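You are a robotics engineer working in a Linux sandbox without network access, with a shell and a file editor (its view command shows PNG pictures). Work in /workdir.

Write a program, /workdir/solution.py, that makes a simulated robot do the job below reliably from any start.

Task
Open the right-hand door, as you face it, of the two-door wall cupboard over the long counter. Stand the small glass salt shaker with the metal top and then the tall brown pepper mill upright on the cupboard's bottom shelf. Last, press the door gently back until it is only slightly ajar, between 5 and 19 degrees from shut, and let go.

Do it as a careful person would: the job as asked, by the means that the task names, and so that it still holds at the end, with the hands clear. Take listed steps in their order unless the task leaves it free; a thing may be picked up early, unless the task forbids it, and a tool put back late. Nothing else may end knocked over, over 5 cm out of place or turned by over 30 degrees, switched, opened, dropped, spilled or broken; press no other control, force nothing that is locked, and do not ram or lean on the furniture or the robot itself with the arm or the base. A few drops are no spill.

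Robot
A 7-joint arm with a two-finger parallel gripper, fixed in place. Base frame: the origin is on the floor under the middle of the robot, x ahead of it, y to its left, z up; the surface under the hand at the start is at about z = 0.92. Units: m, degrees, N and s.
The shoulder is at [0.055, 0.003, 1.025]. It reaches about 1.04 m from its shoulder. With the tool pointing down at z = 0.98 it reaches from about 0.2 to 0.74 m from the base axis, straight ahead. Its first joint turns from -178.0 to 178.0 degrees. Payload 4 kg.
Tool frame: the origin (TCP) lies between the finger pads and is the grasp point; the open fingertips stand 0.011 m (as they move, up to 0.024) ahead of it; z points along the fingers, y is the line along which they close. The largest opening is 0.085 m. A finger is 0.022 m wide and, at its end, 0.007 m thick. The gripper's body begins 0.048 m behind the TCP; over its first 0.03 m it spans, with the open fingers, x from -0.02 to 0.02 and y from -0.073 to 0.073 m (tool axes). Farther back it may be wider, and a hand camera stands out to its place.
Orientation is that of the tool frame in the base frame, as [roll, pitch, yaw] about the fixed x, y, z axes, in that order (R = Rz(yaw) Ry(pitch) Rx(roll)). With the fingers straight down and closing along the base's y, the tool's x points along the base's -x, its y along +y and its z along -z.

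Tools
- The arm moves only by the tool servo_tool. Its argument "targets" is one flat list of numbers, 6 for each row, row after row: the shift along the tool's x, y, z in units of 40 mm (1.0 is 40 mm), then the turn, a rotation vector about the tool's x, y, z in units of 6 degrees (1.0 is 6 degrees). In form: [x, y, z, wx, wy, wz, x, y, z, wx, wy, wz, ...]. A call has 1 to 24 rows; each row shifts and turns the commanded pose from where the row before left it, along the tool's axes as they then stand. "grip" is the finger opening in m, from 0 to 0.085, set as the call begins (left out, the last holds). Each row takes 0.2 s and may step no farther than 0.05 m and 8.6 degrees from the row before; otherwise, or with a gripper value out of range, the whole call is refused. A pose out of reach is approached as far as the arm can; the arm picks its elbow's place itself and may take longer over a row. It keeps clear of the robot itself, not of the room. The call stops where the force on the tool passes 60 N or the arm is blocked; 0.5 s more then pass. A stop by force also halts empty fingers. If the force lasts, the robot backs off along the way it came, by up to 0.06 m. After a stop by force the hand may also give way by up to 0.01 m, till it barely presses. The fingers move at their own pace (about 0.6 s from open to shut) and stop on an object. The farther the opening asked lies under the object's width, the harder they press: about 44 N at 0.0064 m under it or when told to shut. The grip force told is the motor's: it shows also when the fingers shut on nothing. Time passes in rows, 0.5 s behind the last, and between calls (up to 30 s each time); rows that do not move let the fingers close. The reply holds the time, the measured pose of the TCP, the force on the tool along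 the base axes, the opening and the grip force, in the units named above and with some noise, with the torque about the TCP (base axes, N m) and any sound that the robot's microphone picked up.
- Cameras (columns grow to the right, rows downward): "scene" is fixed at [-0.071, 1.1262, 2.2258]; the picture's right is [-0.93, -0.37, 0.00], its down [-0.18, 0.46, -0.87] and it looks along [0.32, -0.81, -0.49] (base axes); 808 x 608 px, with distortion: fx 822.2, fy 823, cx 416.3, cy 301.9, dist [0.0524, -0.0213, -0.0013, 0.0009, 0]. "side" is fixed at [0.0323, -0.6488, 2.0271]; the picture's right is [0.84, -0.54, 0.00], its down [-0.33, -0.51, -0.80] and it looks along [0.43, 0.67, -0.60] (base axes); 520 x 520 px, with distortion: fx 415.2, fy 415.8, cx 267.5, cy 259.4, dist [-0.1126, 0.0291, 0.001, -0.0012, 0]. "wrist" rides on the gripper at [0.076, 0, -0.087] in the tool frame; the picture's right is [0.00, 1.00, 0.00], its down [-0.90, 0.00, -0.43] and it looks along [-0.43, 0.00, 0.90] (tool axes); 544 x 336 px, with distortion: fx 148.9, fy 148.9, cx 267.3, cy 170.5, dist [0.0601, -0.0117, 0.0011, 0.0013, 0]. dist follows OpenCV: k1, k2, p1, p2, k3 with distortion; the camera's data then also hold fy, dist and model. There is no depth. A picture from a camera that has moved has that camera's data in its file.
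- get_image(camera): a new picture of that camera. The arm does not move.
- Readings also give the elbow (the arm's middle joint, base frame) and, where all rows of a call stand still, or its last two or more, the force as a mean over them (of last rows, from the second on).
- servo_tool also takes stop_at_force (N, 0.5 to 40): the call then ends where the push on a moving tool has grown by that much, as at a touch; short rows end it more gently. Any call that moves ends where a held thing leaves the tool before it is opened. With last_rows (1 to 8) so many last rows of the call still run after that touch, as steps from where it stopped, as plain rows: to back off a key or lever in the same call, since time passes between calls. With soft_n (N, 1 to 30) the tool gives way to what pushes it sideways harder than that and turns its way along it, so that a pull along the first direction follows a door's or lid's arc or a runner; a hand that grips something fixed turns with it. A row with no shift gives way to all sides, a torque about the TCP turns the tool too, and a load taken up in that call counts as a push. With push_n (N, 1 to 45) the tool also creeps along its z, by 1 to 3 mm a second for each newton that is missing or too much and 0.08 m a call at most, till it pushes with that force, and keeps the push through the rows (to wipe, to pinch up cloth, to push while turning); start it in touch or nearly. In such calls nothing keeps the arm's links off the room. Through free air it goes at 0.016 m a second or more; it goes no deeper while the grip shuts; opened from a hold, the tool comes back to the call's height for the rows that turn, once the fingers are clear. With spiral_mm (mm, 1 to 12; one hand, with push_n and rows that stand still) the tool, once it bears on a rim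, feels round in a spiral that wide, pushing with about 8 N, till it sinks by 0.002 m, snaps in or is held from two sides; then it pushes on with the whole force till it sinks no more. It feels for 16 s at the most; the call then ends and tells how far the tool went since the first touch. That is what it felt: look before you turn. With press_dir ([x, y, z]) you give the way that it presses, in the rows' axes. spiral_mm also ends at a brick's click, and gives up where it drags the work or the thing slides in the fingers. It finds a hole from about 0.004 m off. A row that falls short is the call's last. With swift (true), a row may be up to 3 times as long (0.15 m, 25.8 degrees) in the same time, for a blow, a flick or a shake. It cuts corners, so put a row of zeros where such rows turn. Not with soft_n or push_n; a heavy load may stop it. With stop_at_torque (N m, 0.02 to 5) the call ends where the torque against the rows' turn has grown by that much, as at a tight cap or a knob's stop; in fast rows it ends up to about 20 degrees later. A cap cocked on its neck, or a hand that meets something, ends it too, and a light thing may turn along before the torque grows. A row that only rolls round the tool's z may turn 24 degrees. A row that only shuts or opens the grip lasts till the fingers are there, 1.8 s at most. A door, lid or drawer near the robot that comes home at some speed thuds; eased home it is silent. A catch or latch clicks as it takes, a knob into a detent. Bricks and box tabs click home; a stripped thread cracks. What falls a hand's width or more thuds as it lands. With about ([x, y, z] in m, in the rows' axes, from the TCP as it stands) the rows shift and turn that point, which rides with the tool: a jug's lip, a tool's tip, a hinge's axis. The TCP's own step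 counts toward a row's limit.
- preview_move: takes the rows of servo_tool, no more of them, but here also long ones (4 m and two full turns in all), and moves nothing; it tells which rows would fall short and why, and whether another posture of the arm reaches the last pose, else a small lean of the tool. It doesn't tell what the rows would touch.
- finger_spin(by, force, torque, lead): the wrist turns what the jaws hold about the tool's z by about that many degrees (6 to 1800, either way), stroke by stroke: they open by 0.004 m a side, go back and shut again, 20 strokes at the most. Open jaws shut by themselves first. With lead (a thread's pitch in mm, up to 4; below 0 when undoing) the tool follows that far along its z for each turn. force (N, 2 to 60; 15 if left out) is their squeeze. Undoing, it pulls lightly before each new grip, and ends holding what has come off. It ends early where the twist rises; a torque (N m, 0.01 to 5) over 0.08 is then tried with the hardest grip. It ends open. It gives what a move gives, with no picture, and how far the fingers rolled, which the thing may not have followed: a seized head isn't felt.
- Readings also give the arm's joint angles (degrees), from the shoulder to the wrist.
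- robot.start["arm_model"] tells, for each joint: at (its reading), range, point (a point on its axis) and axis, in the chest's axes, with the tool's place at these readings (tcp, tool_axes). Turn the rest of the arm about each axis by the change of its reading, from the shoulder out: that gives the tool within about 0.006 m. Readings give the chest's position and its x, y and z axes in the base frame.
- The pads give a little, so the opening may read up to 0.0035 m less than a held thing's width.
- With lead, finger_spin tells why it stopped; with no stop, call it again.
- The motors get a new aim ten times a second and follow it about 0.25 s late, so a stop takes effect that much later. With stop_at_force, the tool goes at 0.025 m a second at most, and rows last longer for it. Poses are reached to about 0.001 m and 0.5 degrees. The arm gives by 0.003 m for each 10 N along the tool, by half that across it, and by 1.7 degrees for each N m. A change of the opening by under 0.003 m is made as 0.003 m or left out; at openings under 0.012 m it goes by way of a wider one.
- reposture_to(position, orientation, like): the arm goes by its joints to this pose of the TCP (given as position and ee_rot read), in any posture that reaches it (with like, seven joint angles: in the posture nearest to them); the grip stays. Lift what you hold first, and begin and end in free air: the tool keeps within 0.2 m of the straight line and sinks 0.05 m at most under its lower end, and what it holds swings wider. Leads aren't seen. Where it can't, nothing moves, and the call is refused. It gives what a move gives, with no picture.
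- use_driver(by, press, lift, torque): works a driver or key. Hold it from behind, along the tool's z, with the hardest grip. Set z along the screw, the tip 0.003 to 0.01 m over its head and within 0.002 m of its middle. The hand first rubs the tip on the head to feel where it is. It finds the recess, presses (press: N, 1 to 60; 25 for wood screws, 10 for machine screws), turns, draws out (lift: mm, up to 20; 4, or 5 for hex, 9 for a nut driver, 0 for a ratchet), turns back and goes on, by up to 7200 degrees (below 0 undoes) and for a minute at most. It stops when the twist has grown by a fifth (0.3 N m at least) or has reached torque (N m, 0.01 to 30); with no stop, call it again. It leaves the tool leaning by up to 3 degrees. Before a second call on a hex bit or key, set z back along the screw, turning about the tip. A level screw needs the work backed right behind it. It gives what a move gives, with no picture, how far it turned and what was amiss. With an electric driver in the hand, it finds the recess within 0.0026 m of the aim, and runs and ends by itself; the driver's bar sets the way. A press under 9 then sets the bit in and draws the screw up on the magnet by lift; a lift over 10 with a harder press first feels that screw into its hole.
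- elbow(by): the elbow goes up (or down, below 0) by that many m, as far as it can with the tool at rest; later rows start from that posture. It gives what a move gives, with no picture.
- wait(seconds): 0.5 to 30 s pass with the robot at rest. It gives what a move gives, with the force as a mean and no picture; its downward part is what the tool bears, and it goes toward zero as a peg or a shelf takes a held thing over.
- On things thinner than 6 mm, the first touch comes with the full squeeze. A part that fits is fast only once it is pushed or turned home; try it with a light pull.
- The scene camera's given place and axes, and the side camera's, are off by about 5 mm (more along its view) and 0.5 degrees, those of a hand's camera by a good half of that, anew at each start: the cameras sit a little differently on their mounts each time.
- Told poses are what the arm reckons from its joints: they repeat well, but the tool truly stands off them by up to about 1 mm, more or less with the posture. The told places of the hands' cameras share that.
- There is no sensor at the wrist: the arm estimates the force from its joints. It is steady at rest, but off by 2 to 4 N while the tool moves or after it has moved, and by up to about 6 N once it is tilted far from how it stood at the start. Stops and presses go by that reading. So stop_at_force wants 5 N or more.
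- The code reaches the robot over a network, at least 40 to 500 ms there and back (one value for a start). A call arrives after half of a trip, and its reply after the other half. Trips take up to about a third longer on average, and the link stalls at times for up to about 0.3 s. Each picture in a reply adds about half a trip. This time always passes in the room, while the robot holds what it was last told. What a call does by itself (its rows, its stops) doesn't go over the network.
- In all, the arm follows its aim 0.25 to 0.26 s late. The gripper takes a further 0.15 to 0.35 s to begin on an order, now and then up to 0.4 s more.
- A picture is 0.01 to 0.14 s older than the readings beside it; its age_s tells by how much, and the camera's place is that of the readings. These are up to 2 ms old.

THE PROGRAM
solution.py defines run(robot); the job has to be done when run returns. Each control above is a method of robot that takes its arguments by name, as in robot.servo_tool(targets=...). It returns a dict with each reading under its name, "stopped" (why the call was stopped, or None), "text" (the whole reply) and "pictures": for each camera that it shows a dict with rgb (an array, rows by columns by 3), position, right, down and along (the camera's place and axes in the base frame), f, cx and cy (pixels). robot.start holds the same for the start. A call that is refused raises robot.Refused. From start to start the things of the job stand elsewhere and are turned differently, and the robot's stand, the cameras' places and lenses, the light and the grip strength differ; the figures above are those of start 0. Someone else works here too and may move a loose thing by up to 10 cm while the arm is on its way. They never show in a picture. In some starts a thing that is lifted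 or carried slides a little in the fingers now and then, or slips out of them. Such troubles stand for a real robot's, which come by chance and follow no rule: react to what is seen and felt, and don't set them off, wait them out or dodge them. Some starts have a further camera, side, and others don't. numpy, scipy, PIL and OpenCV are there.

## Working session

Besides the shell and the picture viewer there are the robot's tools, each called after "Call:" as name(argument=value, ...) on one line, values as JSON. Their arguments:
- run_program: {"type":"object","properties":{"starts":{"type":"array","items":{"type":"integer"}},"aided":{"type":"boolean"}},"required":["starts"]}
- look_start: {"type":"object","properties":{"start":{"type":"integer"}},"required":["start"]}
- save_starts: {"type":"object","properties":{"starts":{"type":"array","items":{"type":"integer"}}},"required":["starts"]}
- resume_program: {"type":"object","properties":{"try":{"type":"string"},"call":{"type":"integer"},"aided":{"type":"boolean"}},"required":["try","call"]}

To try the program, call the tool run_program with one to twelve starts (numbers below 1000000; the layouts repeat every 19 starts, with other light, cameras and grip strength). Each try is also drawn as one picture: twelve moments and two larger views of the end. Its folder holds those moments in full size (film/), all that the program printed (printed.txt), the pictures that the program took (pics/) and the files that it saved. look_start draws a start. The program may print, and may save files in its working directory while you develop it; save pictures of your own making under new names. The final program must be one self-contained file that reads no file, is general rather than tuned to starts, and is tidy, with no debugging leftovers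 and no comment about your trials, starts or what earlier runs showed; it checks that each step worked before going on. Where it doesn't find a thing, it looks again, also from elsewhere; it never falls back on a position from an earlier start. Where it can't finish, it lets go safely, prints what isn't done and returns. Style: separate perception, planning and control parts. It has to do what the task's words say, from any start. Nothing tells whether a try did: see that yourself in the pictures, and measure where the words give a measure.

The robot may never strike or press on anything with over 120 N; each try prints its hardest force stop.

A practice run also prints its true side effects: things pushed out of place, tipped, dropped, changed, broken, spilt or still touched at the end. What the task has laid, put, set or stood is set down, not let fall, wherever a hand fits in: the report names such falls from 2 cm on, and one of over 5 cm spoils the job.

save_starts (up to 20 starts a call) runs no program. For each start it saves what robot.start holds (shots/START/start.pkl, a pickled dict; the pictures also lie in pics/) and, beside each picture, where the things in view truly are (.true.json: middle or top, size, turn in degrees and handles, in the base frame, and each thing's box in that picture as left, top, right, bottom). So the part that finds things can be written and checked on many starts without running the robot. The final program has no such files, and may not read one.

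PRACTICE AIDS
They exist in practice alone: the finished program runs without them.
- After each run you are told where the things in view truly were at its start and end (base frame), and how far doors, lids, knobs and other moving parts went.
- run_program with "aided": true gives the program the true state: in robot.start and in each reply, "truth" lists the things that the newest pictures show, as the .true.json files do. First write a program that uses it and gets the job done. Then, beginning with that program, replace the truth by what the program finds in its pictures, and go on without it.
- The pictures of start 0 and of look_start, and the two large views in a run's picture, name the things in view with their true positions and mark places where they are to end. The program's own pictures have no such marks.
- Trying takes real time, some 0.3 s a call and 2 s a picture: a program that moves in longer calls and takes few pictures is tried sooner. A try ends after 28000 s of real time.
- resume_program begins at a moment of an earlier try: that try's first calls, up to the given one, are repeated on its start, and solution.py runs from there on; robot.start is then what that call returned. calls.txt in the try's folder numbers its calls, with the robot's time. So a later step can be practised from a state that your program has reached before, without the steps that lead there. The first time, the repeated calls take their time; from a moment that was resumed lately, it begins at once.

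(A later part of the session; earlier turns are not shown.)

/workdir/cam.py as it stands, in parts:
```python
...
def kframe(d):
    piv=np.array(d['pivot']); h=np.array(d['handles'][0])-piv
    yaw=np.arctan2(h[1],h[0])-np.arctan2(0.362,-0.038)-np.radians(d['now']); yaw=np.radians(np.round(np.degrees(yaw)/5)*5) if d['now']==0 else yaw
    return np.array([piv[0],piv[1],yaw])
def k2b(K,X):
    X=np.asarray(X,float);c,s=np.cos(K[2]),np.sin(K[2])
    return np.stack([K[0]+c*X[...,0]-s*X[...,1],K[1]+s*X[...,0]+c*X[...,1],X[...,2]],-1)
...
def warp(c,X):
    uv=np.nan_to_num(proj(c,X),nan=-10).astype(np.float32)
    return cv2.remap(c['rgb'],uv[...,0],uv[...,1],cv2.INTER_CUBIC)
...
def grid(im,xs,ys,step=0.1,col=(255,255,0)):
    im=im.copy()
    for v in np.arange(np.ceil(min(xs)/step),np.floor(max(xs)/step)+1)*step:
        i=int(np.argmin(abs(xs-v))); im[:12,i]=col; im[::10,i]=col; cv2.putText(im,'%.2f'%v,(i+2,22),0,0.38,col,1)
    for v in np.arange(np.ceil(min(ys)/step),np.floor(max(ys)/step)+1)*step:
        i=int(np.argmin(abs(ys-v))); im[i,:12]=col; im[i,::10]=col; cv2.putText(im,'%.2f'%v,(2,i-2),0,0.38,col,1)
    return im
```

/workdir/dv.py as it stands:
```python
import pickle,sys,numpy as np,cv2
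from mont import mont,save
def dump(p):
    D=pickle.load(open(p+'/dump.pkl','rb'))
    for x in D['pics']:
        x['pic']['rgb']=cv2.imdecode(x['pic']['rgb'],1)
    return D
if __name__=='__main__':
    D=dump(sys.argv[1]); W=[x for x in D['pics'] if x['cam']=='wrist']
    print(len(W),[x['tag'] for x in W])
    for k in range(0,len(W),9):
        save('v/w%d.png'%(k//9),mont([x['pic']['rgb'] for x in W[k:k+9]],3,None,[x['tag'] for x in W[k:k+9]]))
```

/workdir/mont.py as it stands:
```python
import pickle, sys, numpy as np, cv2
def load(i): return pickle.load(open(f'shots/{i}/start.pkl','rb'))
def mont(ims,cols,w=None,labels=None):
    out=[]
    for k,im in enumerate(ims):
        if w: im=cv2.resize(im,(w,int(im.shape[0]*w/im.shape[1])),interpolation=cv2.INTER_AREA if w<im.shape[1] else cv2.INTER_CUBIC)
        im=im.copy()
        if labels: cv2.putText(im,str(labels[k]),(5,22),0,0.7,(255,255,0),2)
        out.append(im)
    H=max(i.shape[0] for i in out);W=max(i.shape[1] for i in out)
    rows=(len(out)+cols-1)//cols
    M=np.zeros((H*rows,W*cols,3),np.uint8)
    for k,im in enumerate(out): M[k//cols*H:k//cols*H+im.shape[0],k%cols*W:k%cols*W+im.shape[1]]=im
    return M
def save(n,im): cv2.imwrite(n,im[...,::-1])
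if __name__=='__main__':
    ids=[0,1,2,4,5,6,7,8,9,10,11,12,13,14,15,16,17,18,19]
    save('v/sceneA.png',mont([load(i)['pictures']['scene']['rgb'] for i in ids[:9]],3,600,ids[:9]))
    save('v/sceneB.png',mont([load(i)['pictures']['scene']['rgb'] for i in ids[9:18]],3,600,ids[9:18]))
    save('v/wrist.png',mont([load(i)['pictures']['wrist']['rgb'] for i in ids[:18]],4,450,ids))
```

View /workdir/v/a.png

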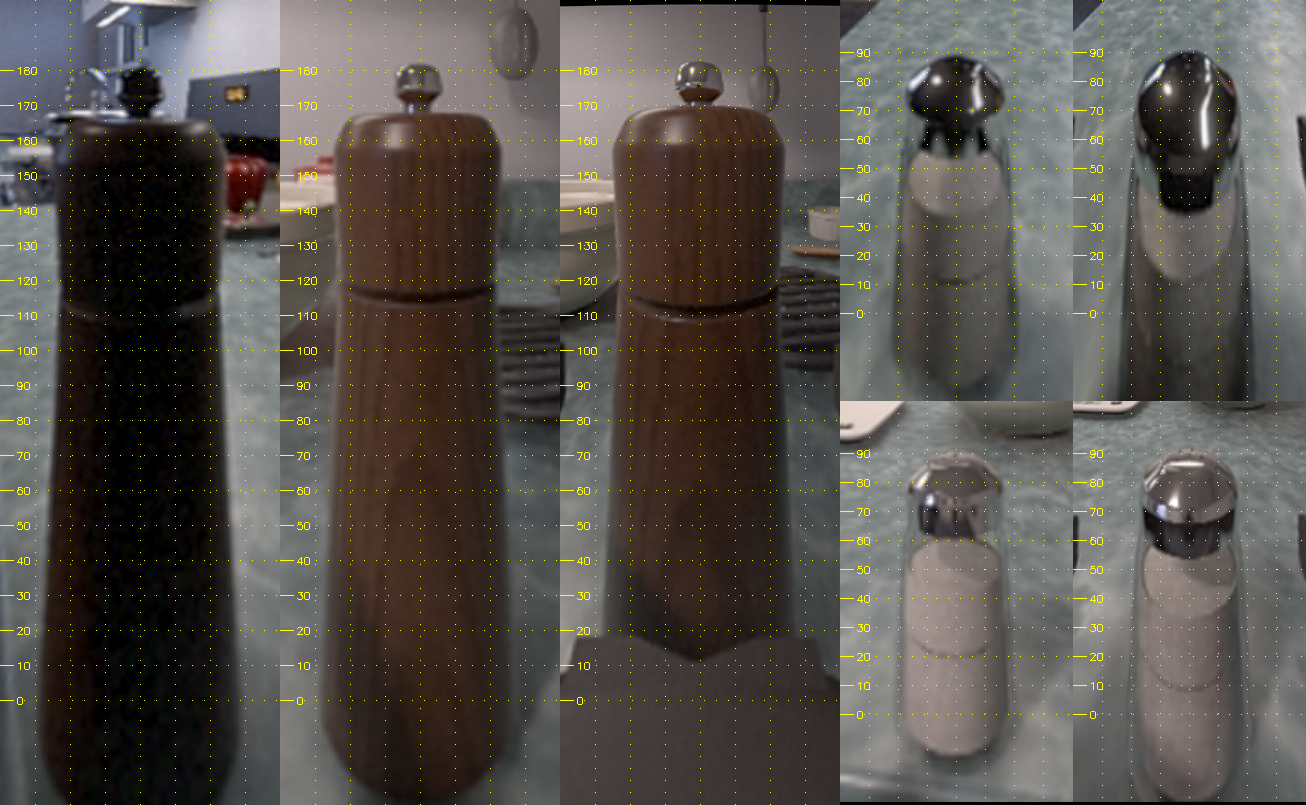

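View /workdir/v/b.png

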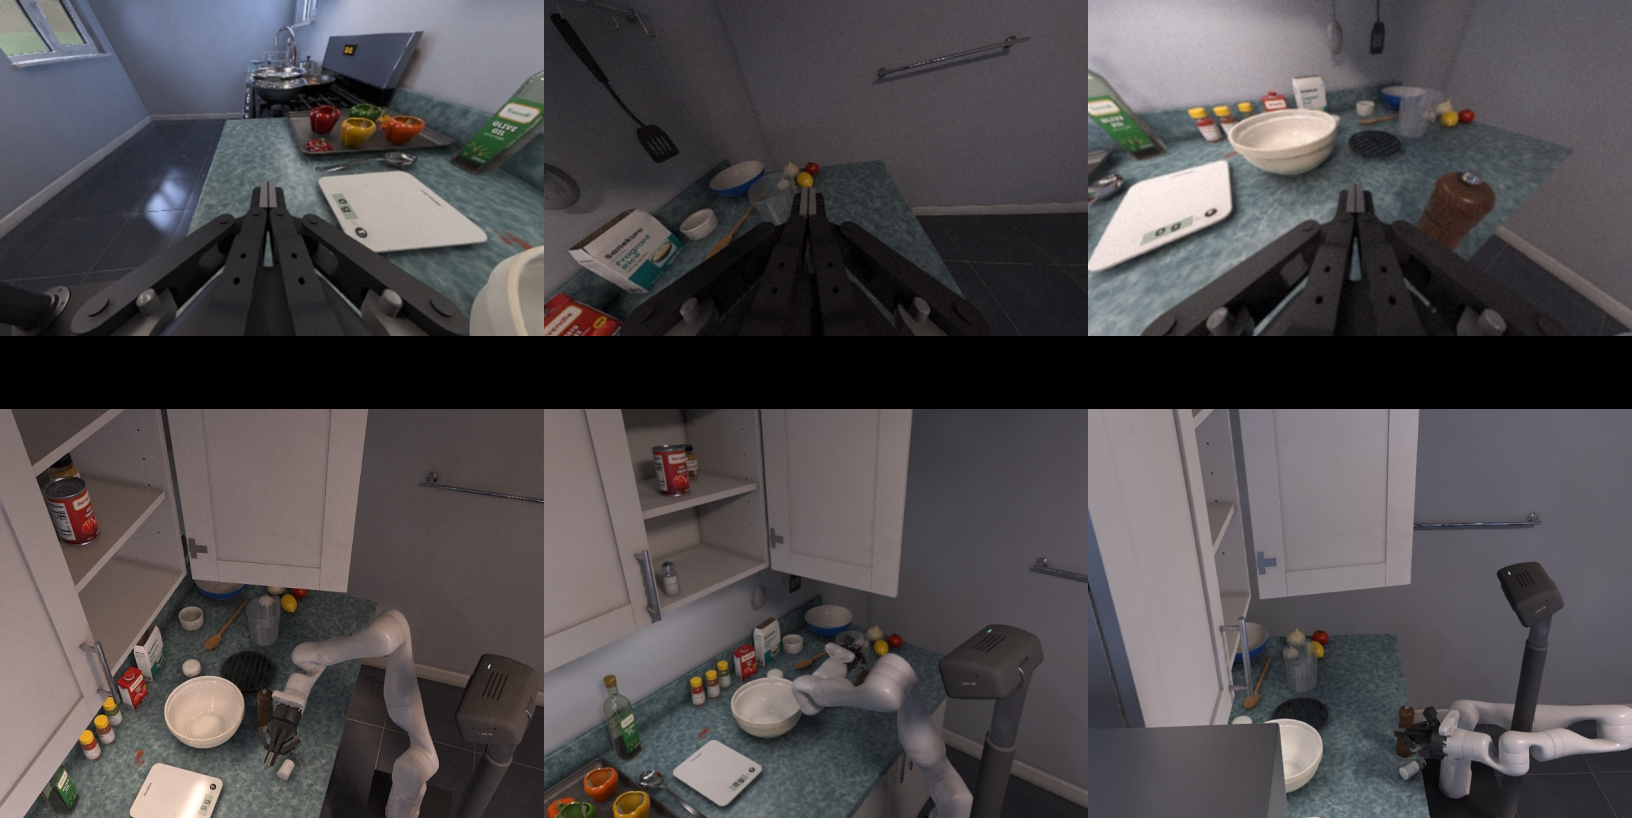

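```bash
cd /workdir && cat > t15.py <<'EOF'
from dv import *
from cam import *
import glob
ys=np.arange(0.86,-0.06,-0.001); zs=np.arange(1.95,1.40,-0.001); acc=[];ims=[]
for p in sorted(glob.glob('runs/007_*')):
    D=dump(p); K=kframe(D['pics'][0]['truth']['right pantry cupboard door'])
    x=[x for x in D['pics'] if x['tag']=='cupboard'][0]; ims.append(x['pic']['rgb'])
    X=np.stack(np.broadcast_arrays(0.,ys[None],zs[:,None]),-1); acc.append(warp(x['pic'],k2b(K,X)).astype(float))
A=np.median(acc,0); A=np.clip(A*255/np.percentile(A,99),0,255).astype(np.uint8)
g=np.log(A.mean(2)+10); 
def pk(d,v):
    from scipy.signal import find_peaks
    i=find_peaks(abs(d),height=0.006)[0]; return [(round(v[k],3),round(d[k],3)) for k in i]
print(pk(np.gradient(g[100:250].mean(0)),ys)); print(pk(np.gradient(g[:,640:720].mean(1)),zs))
B=mont(ims,4,400); A=cv2.resize(grid(A,ys,zs),None,fx=1.0,fy=1.0)
save('v/a.png',np.vstack([B,np.pad(A,((0,0),(0,B.shape[1]-A.shape[1]),(0,0)))]))
EOF
python t15.py
```

```text
[(np.float64(0.799), np.float64(0.104)), (np.float64(0.79), np.float64(0.01)), (np.float64(0.736), np.float64(-0.012)), (np.float64(0.728), np.float64(-0.063)), (np.float64(0.723), np.float64(-0.024)), (np.float64(0.72), np.float64(0.066)), (np.float64(0.716), np.float64(0.033)), (np.float64(0.706), np.float64(0.007)), (np.float64(0.466), np.float64(0.011)), (np.float64(0.408), np.float64(-0.006)), (np.float64(0.402), np.float64(-0.078)), (np.float64(0.397), np.float64(0.102)), (np.float64(0.33), np.float64(-0.045)), (np.float64(0.327), np.float64(-0.041)), (np.float64(0.324), np.float64(0.016)), (np.float64(0.321), np.float64(0.027)), (np.float64(0.317), np.float64(0.009)), (np.float64(0.085), np.float64(-0.016)), (np.float64(0.08), np.float64(0.008)), (np.float64(0.077), np.float64(-0.02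)), (np.float64(0.07), np.float64(0.026)), (np.float64(0.015), np.float64(-0.031)), (np.float64(0.01), np.float64(-0.047)), (np.float64(0.002), np.float64(-0.051)), (np.float64(-0.003), np.float64(-0.016)), (np.float64(-0.009), np.float64(-0.009))]
[(np.float64(1.897), np.float64(0.93)), (np.float64(1.855), np.float64(0.04)), (np.float64(1.85), np.float64(0.043)), (np.float64(1.846), np.float64(0.041)), (np.float64(1.842), np.float64(0.039)), (np.float64(1.539), np.float64(-0.011)), (np.float64(1.532), np.float64(0.03)), (np.float64(1.464), np.float64(-0.029)), (np.float64(1.457), np.float64(-0.012)), (np.float64(1.454), np.float64(-0.042)), (np.float64(1.451), np.float64(-0.006)), (np.float64(1.41), np.float64(-0.007)), (np.float64(1.404), np.float64(-0.009))]
```

View /workdir/v/a.png

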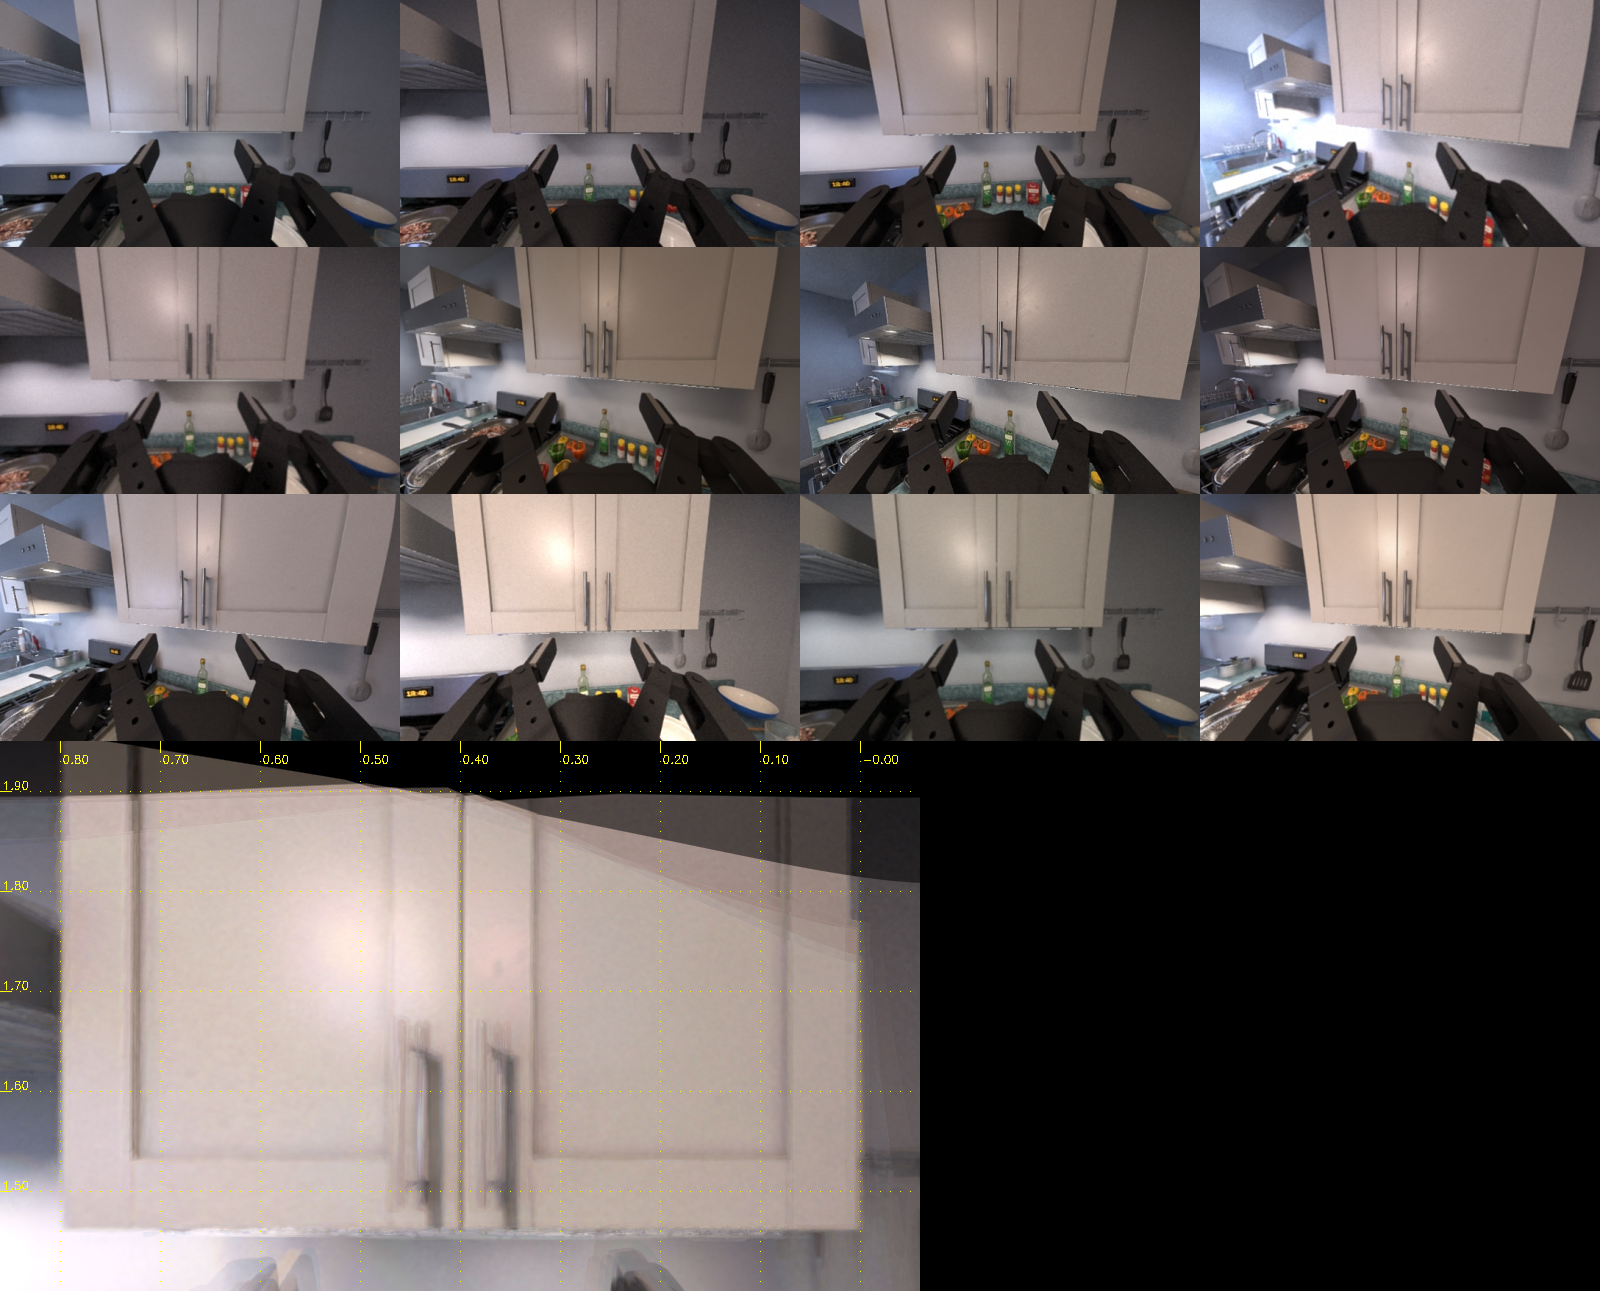

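```bash
cd /workdir && ls -la . src runs && cat src/a_shapes.py
```

```text
.:
total 216
drwxr-xr-x  8 agent agent  4096 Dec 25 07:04 .
drwxr-xr-x 22 root  root   4096 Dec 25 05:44 ..
-rw-r--r--  1 agent agent  5505 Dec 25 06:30 aid_job.py
-rw-r--r--  1 agent agent  2844 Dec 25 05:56 cam.py
-rw-r--r--  1 agent agent   490 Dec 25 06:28 dv.py
-rw-r--r--  1 agent agent  1462 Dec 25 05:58 ex1.py
-rw-r--r--  1 agent agent  2442 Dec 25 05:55 exlib.py
-rw-r--r--  1 agent agent   209 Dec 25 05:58 exp0.py
-rw-r--r--  1 agent agent  2448 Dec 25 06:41 exp1.py
-rw-r--r--  1 agent agent  1927 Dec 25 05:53 kin.py
-rw-r--r--  1 agent agent  1123 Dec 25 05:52 mont.py
-rw-r--r--  1 agent agent  3034 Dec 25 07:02 o1.txt
-rw-r--r--  1 agent agent  2692 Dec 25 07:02 o2.txt
-rw-r--r--  1 agent agent 24444 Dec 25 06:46 old_c_planning.txt
-rw-r--r--  1 agent agent  3974 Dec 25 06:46 old_d_control.txt
drwxr-xr-x  2 agent agent  4096 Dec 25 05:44 pics
-rw-r--r--  1 agent agent  2426 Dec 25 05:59 plan0.py
drwxr-xr-x 20 agent agent  4096 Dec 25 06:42 runs
drwxr-xr-x 41 agent agent  4096 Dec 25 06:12 shots
-rw-r--r--  1 agent agent 35090 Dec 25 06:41 solution.py
drwxr-xr-x  2 agent agent  4096 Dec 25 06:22 src
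drwxr-xr-x  3 agent agent  4096 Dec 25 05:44 start0
-rw-r--r--  1 agent agent   722 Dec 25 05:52 summ.py
-rw-r--r--  1 agent agent   480 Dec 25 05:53 t1.py
-rw-r--r--  1 agent agent   847 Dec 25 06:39 t10.py
-rw-r--r--  1 agent agent  1413 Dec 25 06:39 t11.py
-rw-r--r--  1 agent agent   703 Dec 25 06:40 t12.py
-rw-r--r--  1 agent agent  2989 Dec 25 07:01 t13.py
-rw-r--r--  1 agent agent  1514 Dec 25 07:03 t14.py
-rw-r--r--  1 agent agent   936 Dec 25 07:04 t15.py
-rw-r--r--  1 agent agent   999 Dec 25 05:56 t2.py
-rw-r--r--  1 agent agent   633 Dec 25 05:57 t3.py
-rw-r--r--  1 agent agent  4710 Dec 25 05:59 t4.py
-rw-r--r--  1 agent agent   790 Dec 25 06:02 t5.py
-rw-r--r--  1 agent agent  1567 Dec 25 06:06 t6.py
-rw-r--r--  1 agent agent   732 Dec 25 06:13 t7.py
-rw-r--r--  1 agent agent  1858 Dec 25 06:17 t8.py
-rw-r--r--  1 agent agent   707 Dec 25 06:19 t9.py
drwxr-xr-x  2 agent agent  4096 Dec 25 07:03 v

runs:
total 80
drwxr-xr-x 20 agent agent 4096 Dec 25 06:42 .
drwxr-xr-x  8 agent agent 4096 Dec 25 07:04 ..
drwxr-xr-x  3 agent agent 4096 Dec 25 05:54 002_start13
drwxr-xr-x  4 agent agent 4096 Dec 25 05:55 003_start0
drwxr-xr-x  4 agent agent 4096 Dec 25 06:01 004_start0
drwxr-xr-x  4 agent agent 4096 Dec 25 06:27 006_start0
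drwxr-xr-x  4 agent agent 4096 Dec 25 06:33 007_start39
drwxr-xr-x  4 agent agent 4096 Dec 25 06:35 007_start40
drwxr-xr-x  4 agent agent 4096 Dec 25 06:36 007_start42
drwxr-xr-x  4 agent agent 4096 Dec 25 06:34 007_start43
drwxr-xr-x  4 agent agent 4096 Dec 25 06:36 007_start44
drwxr-xr-x  4 agent agent 4096 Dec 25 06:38 007_start45
drwxr-xr-x  4 agent agent 4096 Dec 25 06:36 007_start46
drwxr-xr-x  4 agent agent 4096 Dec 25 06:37 007_start47
drwxr-xr-x  4 agent agent 4096 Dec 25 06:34 007_start48
drwxr-xr-x  4 agent agent 4096 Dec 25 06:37 007_start49
drwxr-xr-x  4 agent agent 4096 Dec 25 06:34 007_start50
drwxr-xr-x  4 agent agent 4096 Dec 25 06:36 007_start51
drwxr-xr-x  4 agent agent 4096 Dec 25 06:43 008_start0
drwxr-xr-x  4 agent agent 4096 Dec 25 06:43 008_start1

src:
total 56
drwxr-xr-x 2 agent agent  4096 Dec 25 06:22 .
drwxr-xr-x 8 agent agent  4096 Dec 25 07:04 ..
-rw-r--r-- 1 agent agent  4662 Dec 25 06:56 a_shapes.py
-rw-r--r-- 1 agent agent 34342 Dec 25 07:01 c_planning.py
-rw-r--r-- 1 agent agent  3974 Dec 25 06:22 d_control.py
"""Put the salt shaker and the pepper mill away in the wall cupboard and leave its door ajar.

The file has five parts: the shapes of things, perception, planning, control and the job itself.
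Lengths are in metres and angles in radians. A pose is [x, y, z, yaw, dip] in the base frame: the
hand with its camera on top and its fingers closing level, heading along yaw and pointing dip below
the horizontal. The kitchen frame has its origin on the floor under the right door's hinge, x into
the cupboard and y along the shut doors; where it lies is found from the pictures.
"""
import warnings
from dataclasses import dataclass, field, replace

import cv2
import numpy as np
from scipy import ndimage, optimize, sparse, spatial
from scipy.spatial.transform import Rotation

DEG = np.pi / 180
UP = np.array([0.0, 0.0, 1.0])


class Trouble(Exception):
    """A step could not be done."""


# ======================================================================================
# Shapes
# ======================================================================================

COUNTER_Z = 0.92
COUNTER_FRONT = -0.438
COUNTER_ENDS = (-0.65, 0.87)
CLUTTER_FRONT = -0.14           # behind this line the counter holds the cooking things
SHELF_Z = 1.478
DOOR_WIDTH, DOOR_THICKNESS = 0.397, 0.018
DOOR_BOTTOM, DOOR_TOP = 1.46, 2.178
CUPBOARD_WIDTH = 0.797
HANDLE_XY = (-0.038, 0.362)     # axis of the upright bar, on the shut door
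HANDLE_ENDS = (1.49, 1.65)
HANDLE_RADIUS = 0.006

FULL_GAP = 0.085


@dataclass(frozen=True)
class Item:
    """A round thing to put away."""
    name: str
    height: float
    radius: float
    grip_height: float
    grip_width: float
    dips: tuple                 # dips of the hand that suit it, the best first
    hover: float                # height over the shelf at which it is carried in


SALT = Item("salt shaker", 0.088, 0.021, 0.052, 0.040, (14 * DEG, 8 * DEG, 3 * DEG, 22 * DEG, 30 * DEG), 0.022)
PEPPER = Item("pepper mill", 0.180, 0.028, 0.085, 0.050, (2 * DEG, -3 * DEG, 8 * DEG), 0.018)


def turned(points, angle):
    """Points turned about the z axis."""
    x, y, z = np.moveaxis(np.asarray(points, float), -1, 0)
    c, s = np.cos(angle), np.sin(angle)
    return np.stack(np.broadcast_arrays(c * x - s * y, s * x + c * y, z), -1)


def vectors(*parts):
    """Numbers and arrays joined along a new last axis."""
    return np.stack(np.broadcast_arrays(*parts), -1).astype(float)


@dataclass(frozen=True)
class Kitchen:
    """Where the kitchen frame lies in the base frame."""
    x: float
    y: float
    yaw: float

    def to_base(self, points):
        return turned(points, self.yaw) + [self.x, self.y, 0.0]

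    def from_base(self, points):
        return turned(np.asarray(points, float) - [self.x, self.y, 0.0], -self.yaw)

    def pose(self, points, yaw, dip):
        """The hand pose at a kitchen point, with a heading in the kitchen frame."""
        return vectors(*np.moveaxis(self.to_base(points), -1, 0), yaw + self.yaw, dip)


def pose_axes(poses):
    """The tool's x, y and z axes as the columns of a matrix."""
    yaw, dip = poses[..., 3], poses[..., 4]
    ahead = vectors(np.cos(yaw) * np.cos(dip), np.sin(yaw) * np.cos(dip), -np.sin(dip))
    across = vectors(np.sin(yaw), -np.cos(yaw), 0.0)
    return np.stack([np.cross(across, ahead), across, ahead], -1)


def shifted(poses, back=0.0, up=0.0):
    """Poses drawn back level along their heading, and raised."""
    yaw = poses[..., 3]
    return poses + vectors(-back * np.cos(yaw), -back * np.sin(yaw), up, 0.0, 0.0)


@dataclass(frozen=True)
class Hand:
    """The fingers' opening and what they hold."""
    gap: float = FULL_GAP
    item: Item = None
    dip: float = 0.0            # dip at which the item stands upright
    drop: float = 0.0           # how far its foot lies below the TCP


@dataclass(frozen=True)
class Spot:
    """Where an item is: the middle of its foot, and the direction from there to its top."""
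    foot: np.ndarray
    axis: np.ndarray = field(default_factory=lambda: UP)

    @property
    def upright(self):
        return self.axis[2] > 0.9

    def point(self, height):
        return self.foot + height * self.axis


@dataclass(frozen=True)
class Room:
    """What is known of the surroundings."""
    kitchen: Kitchen
    door: float = 0.0
    spots: dict = field(default_factory=dict)   # Item -> Spot, in the base frame
    clutter: float = CLUTTER_FRONT

    def with_item(self, item, spot):
        return replace(self, spots={**self.spots, item: spot})

    def without(self, item):
        return replace(self, spots={other: spot for other, spot in self.spots.items() if other != item})
```

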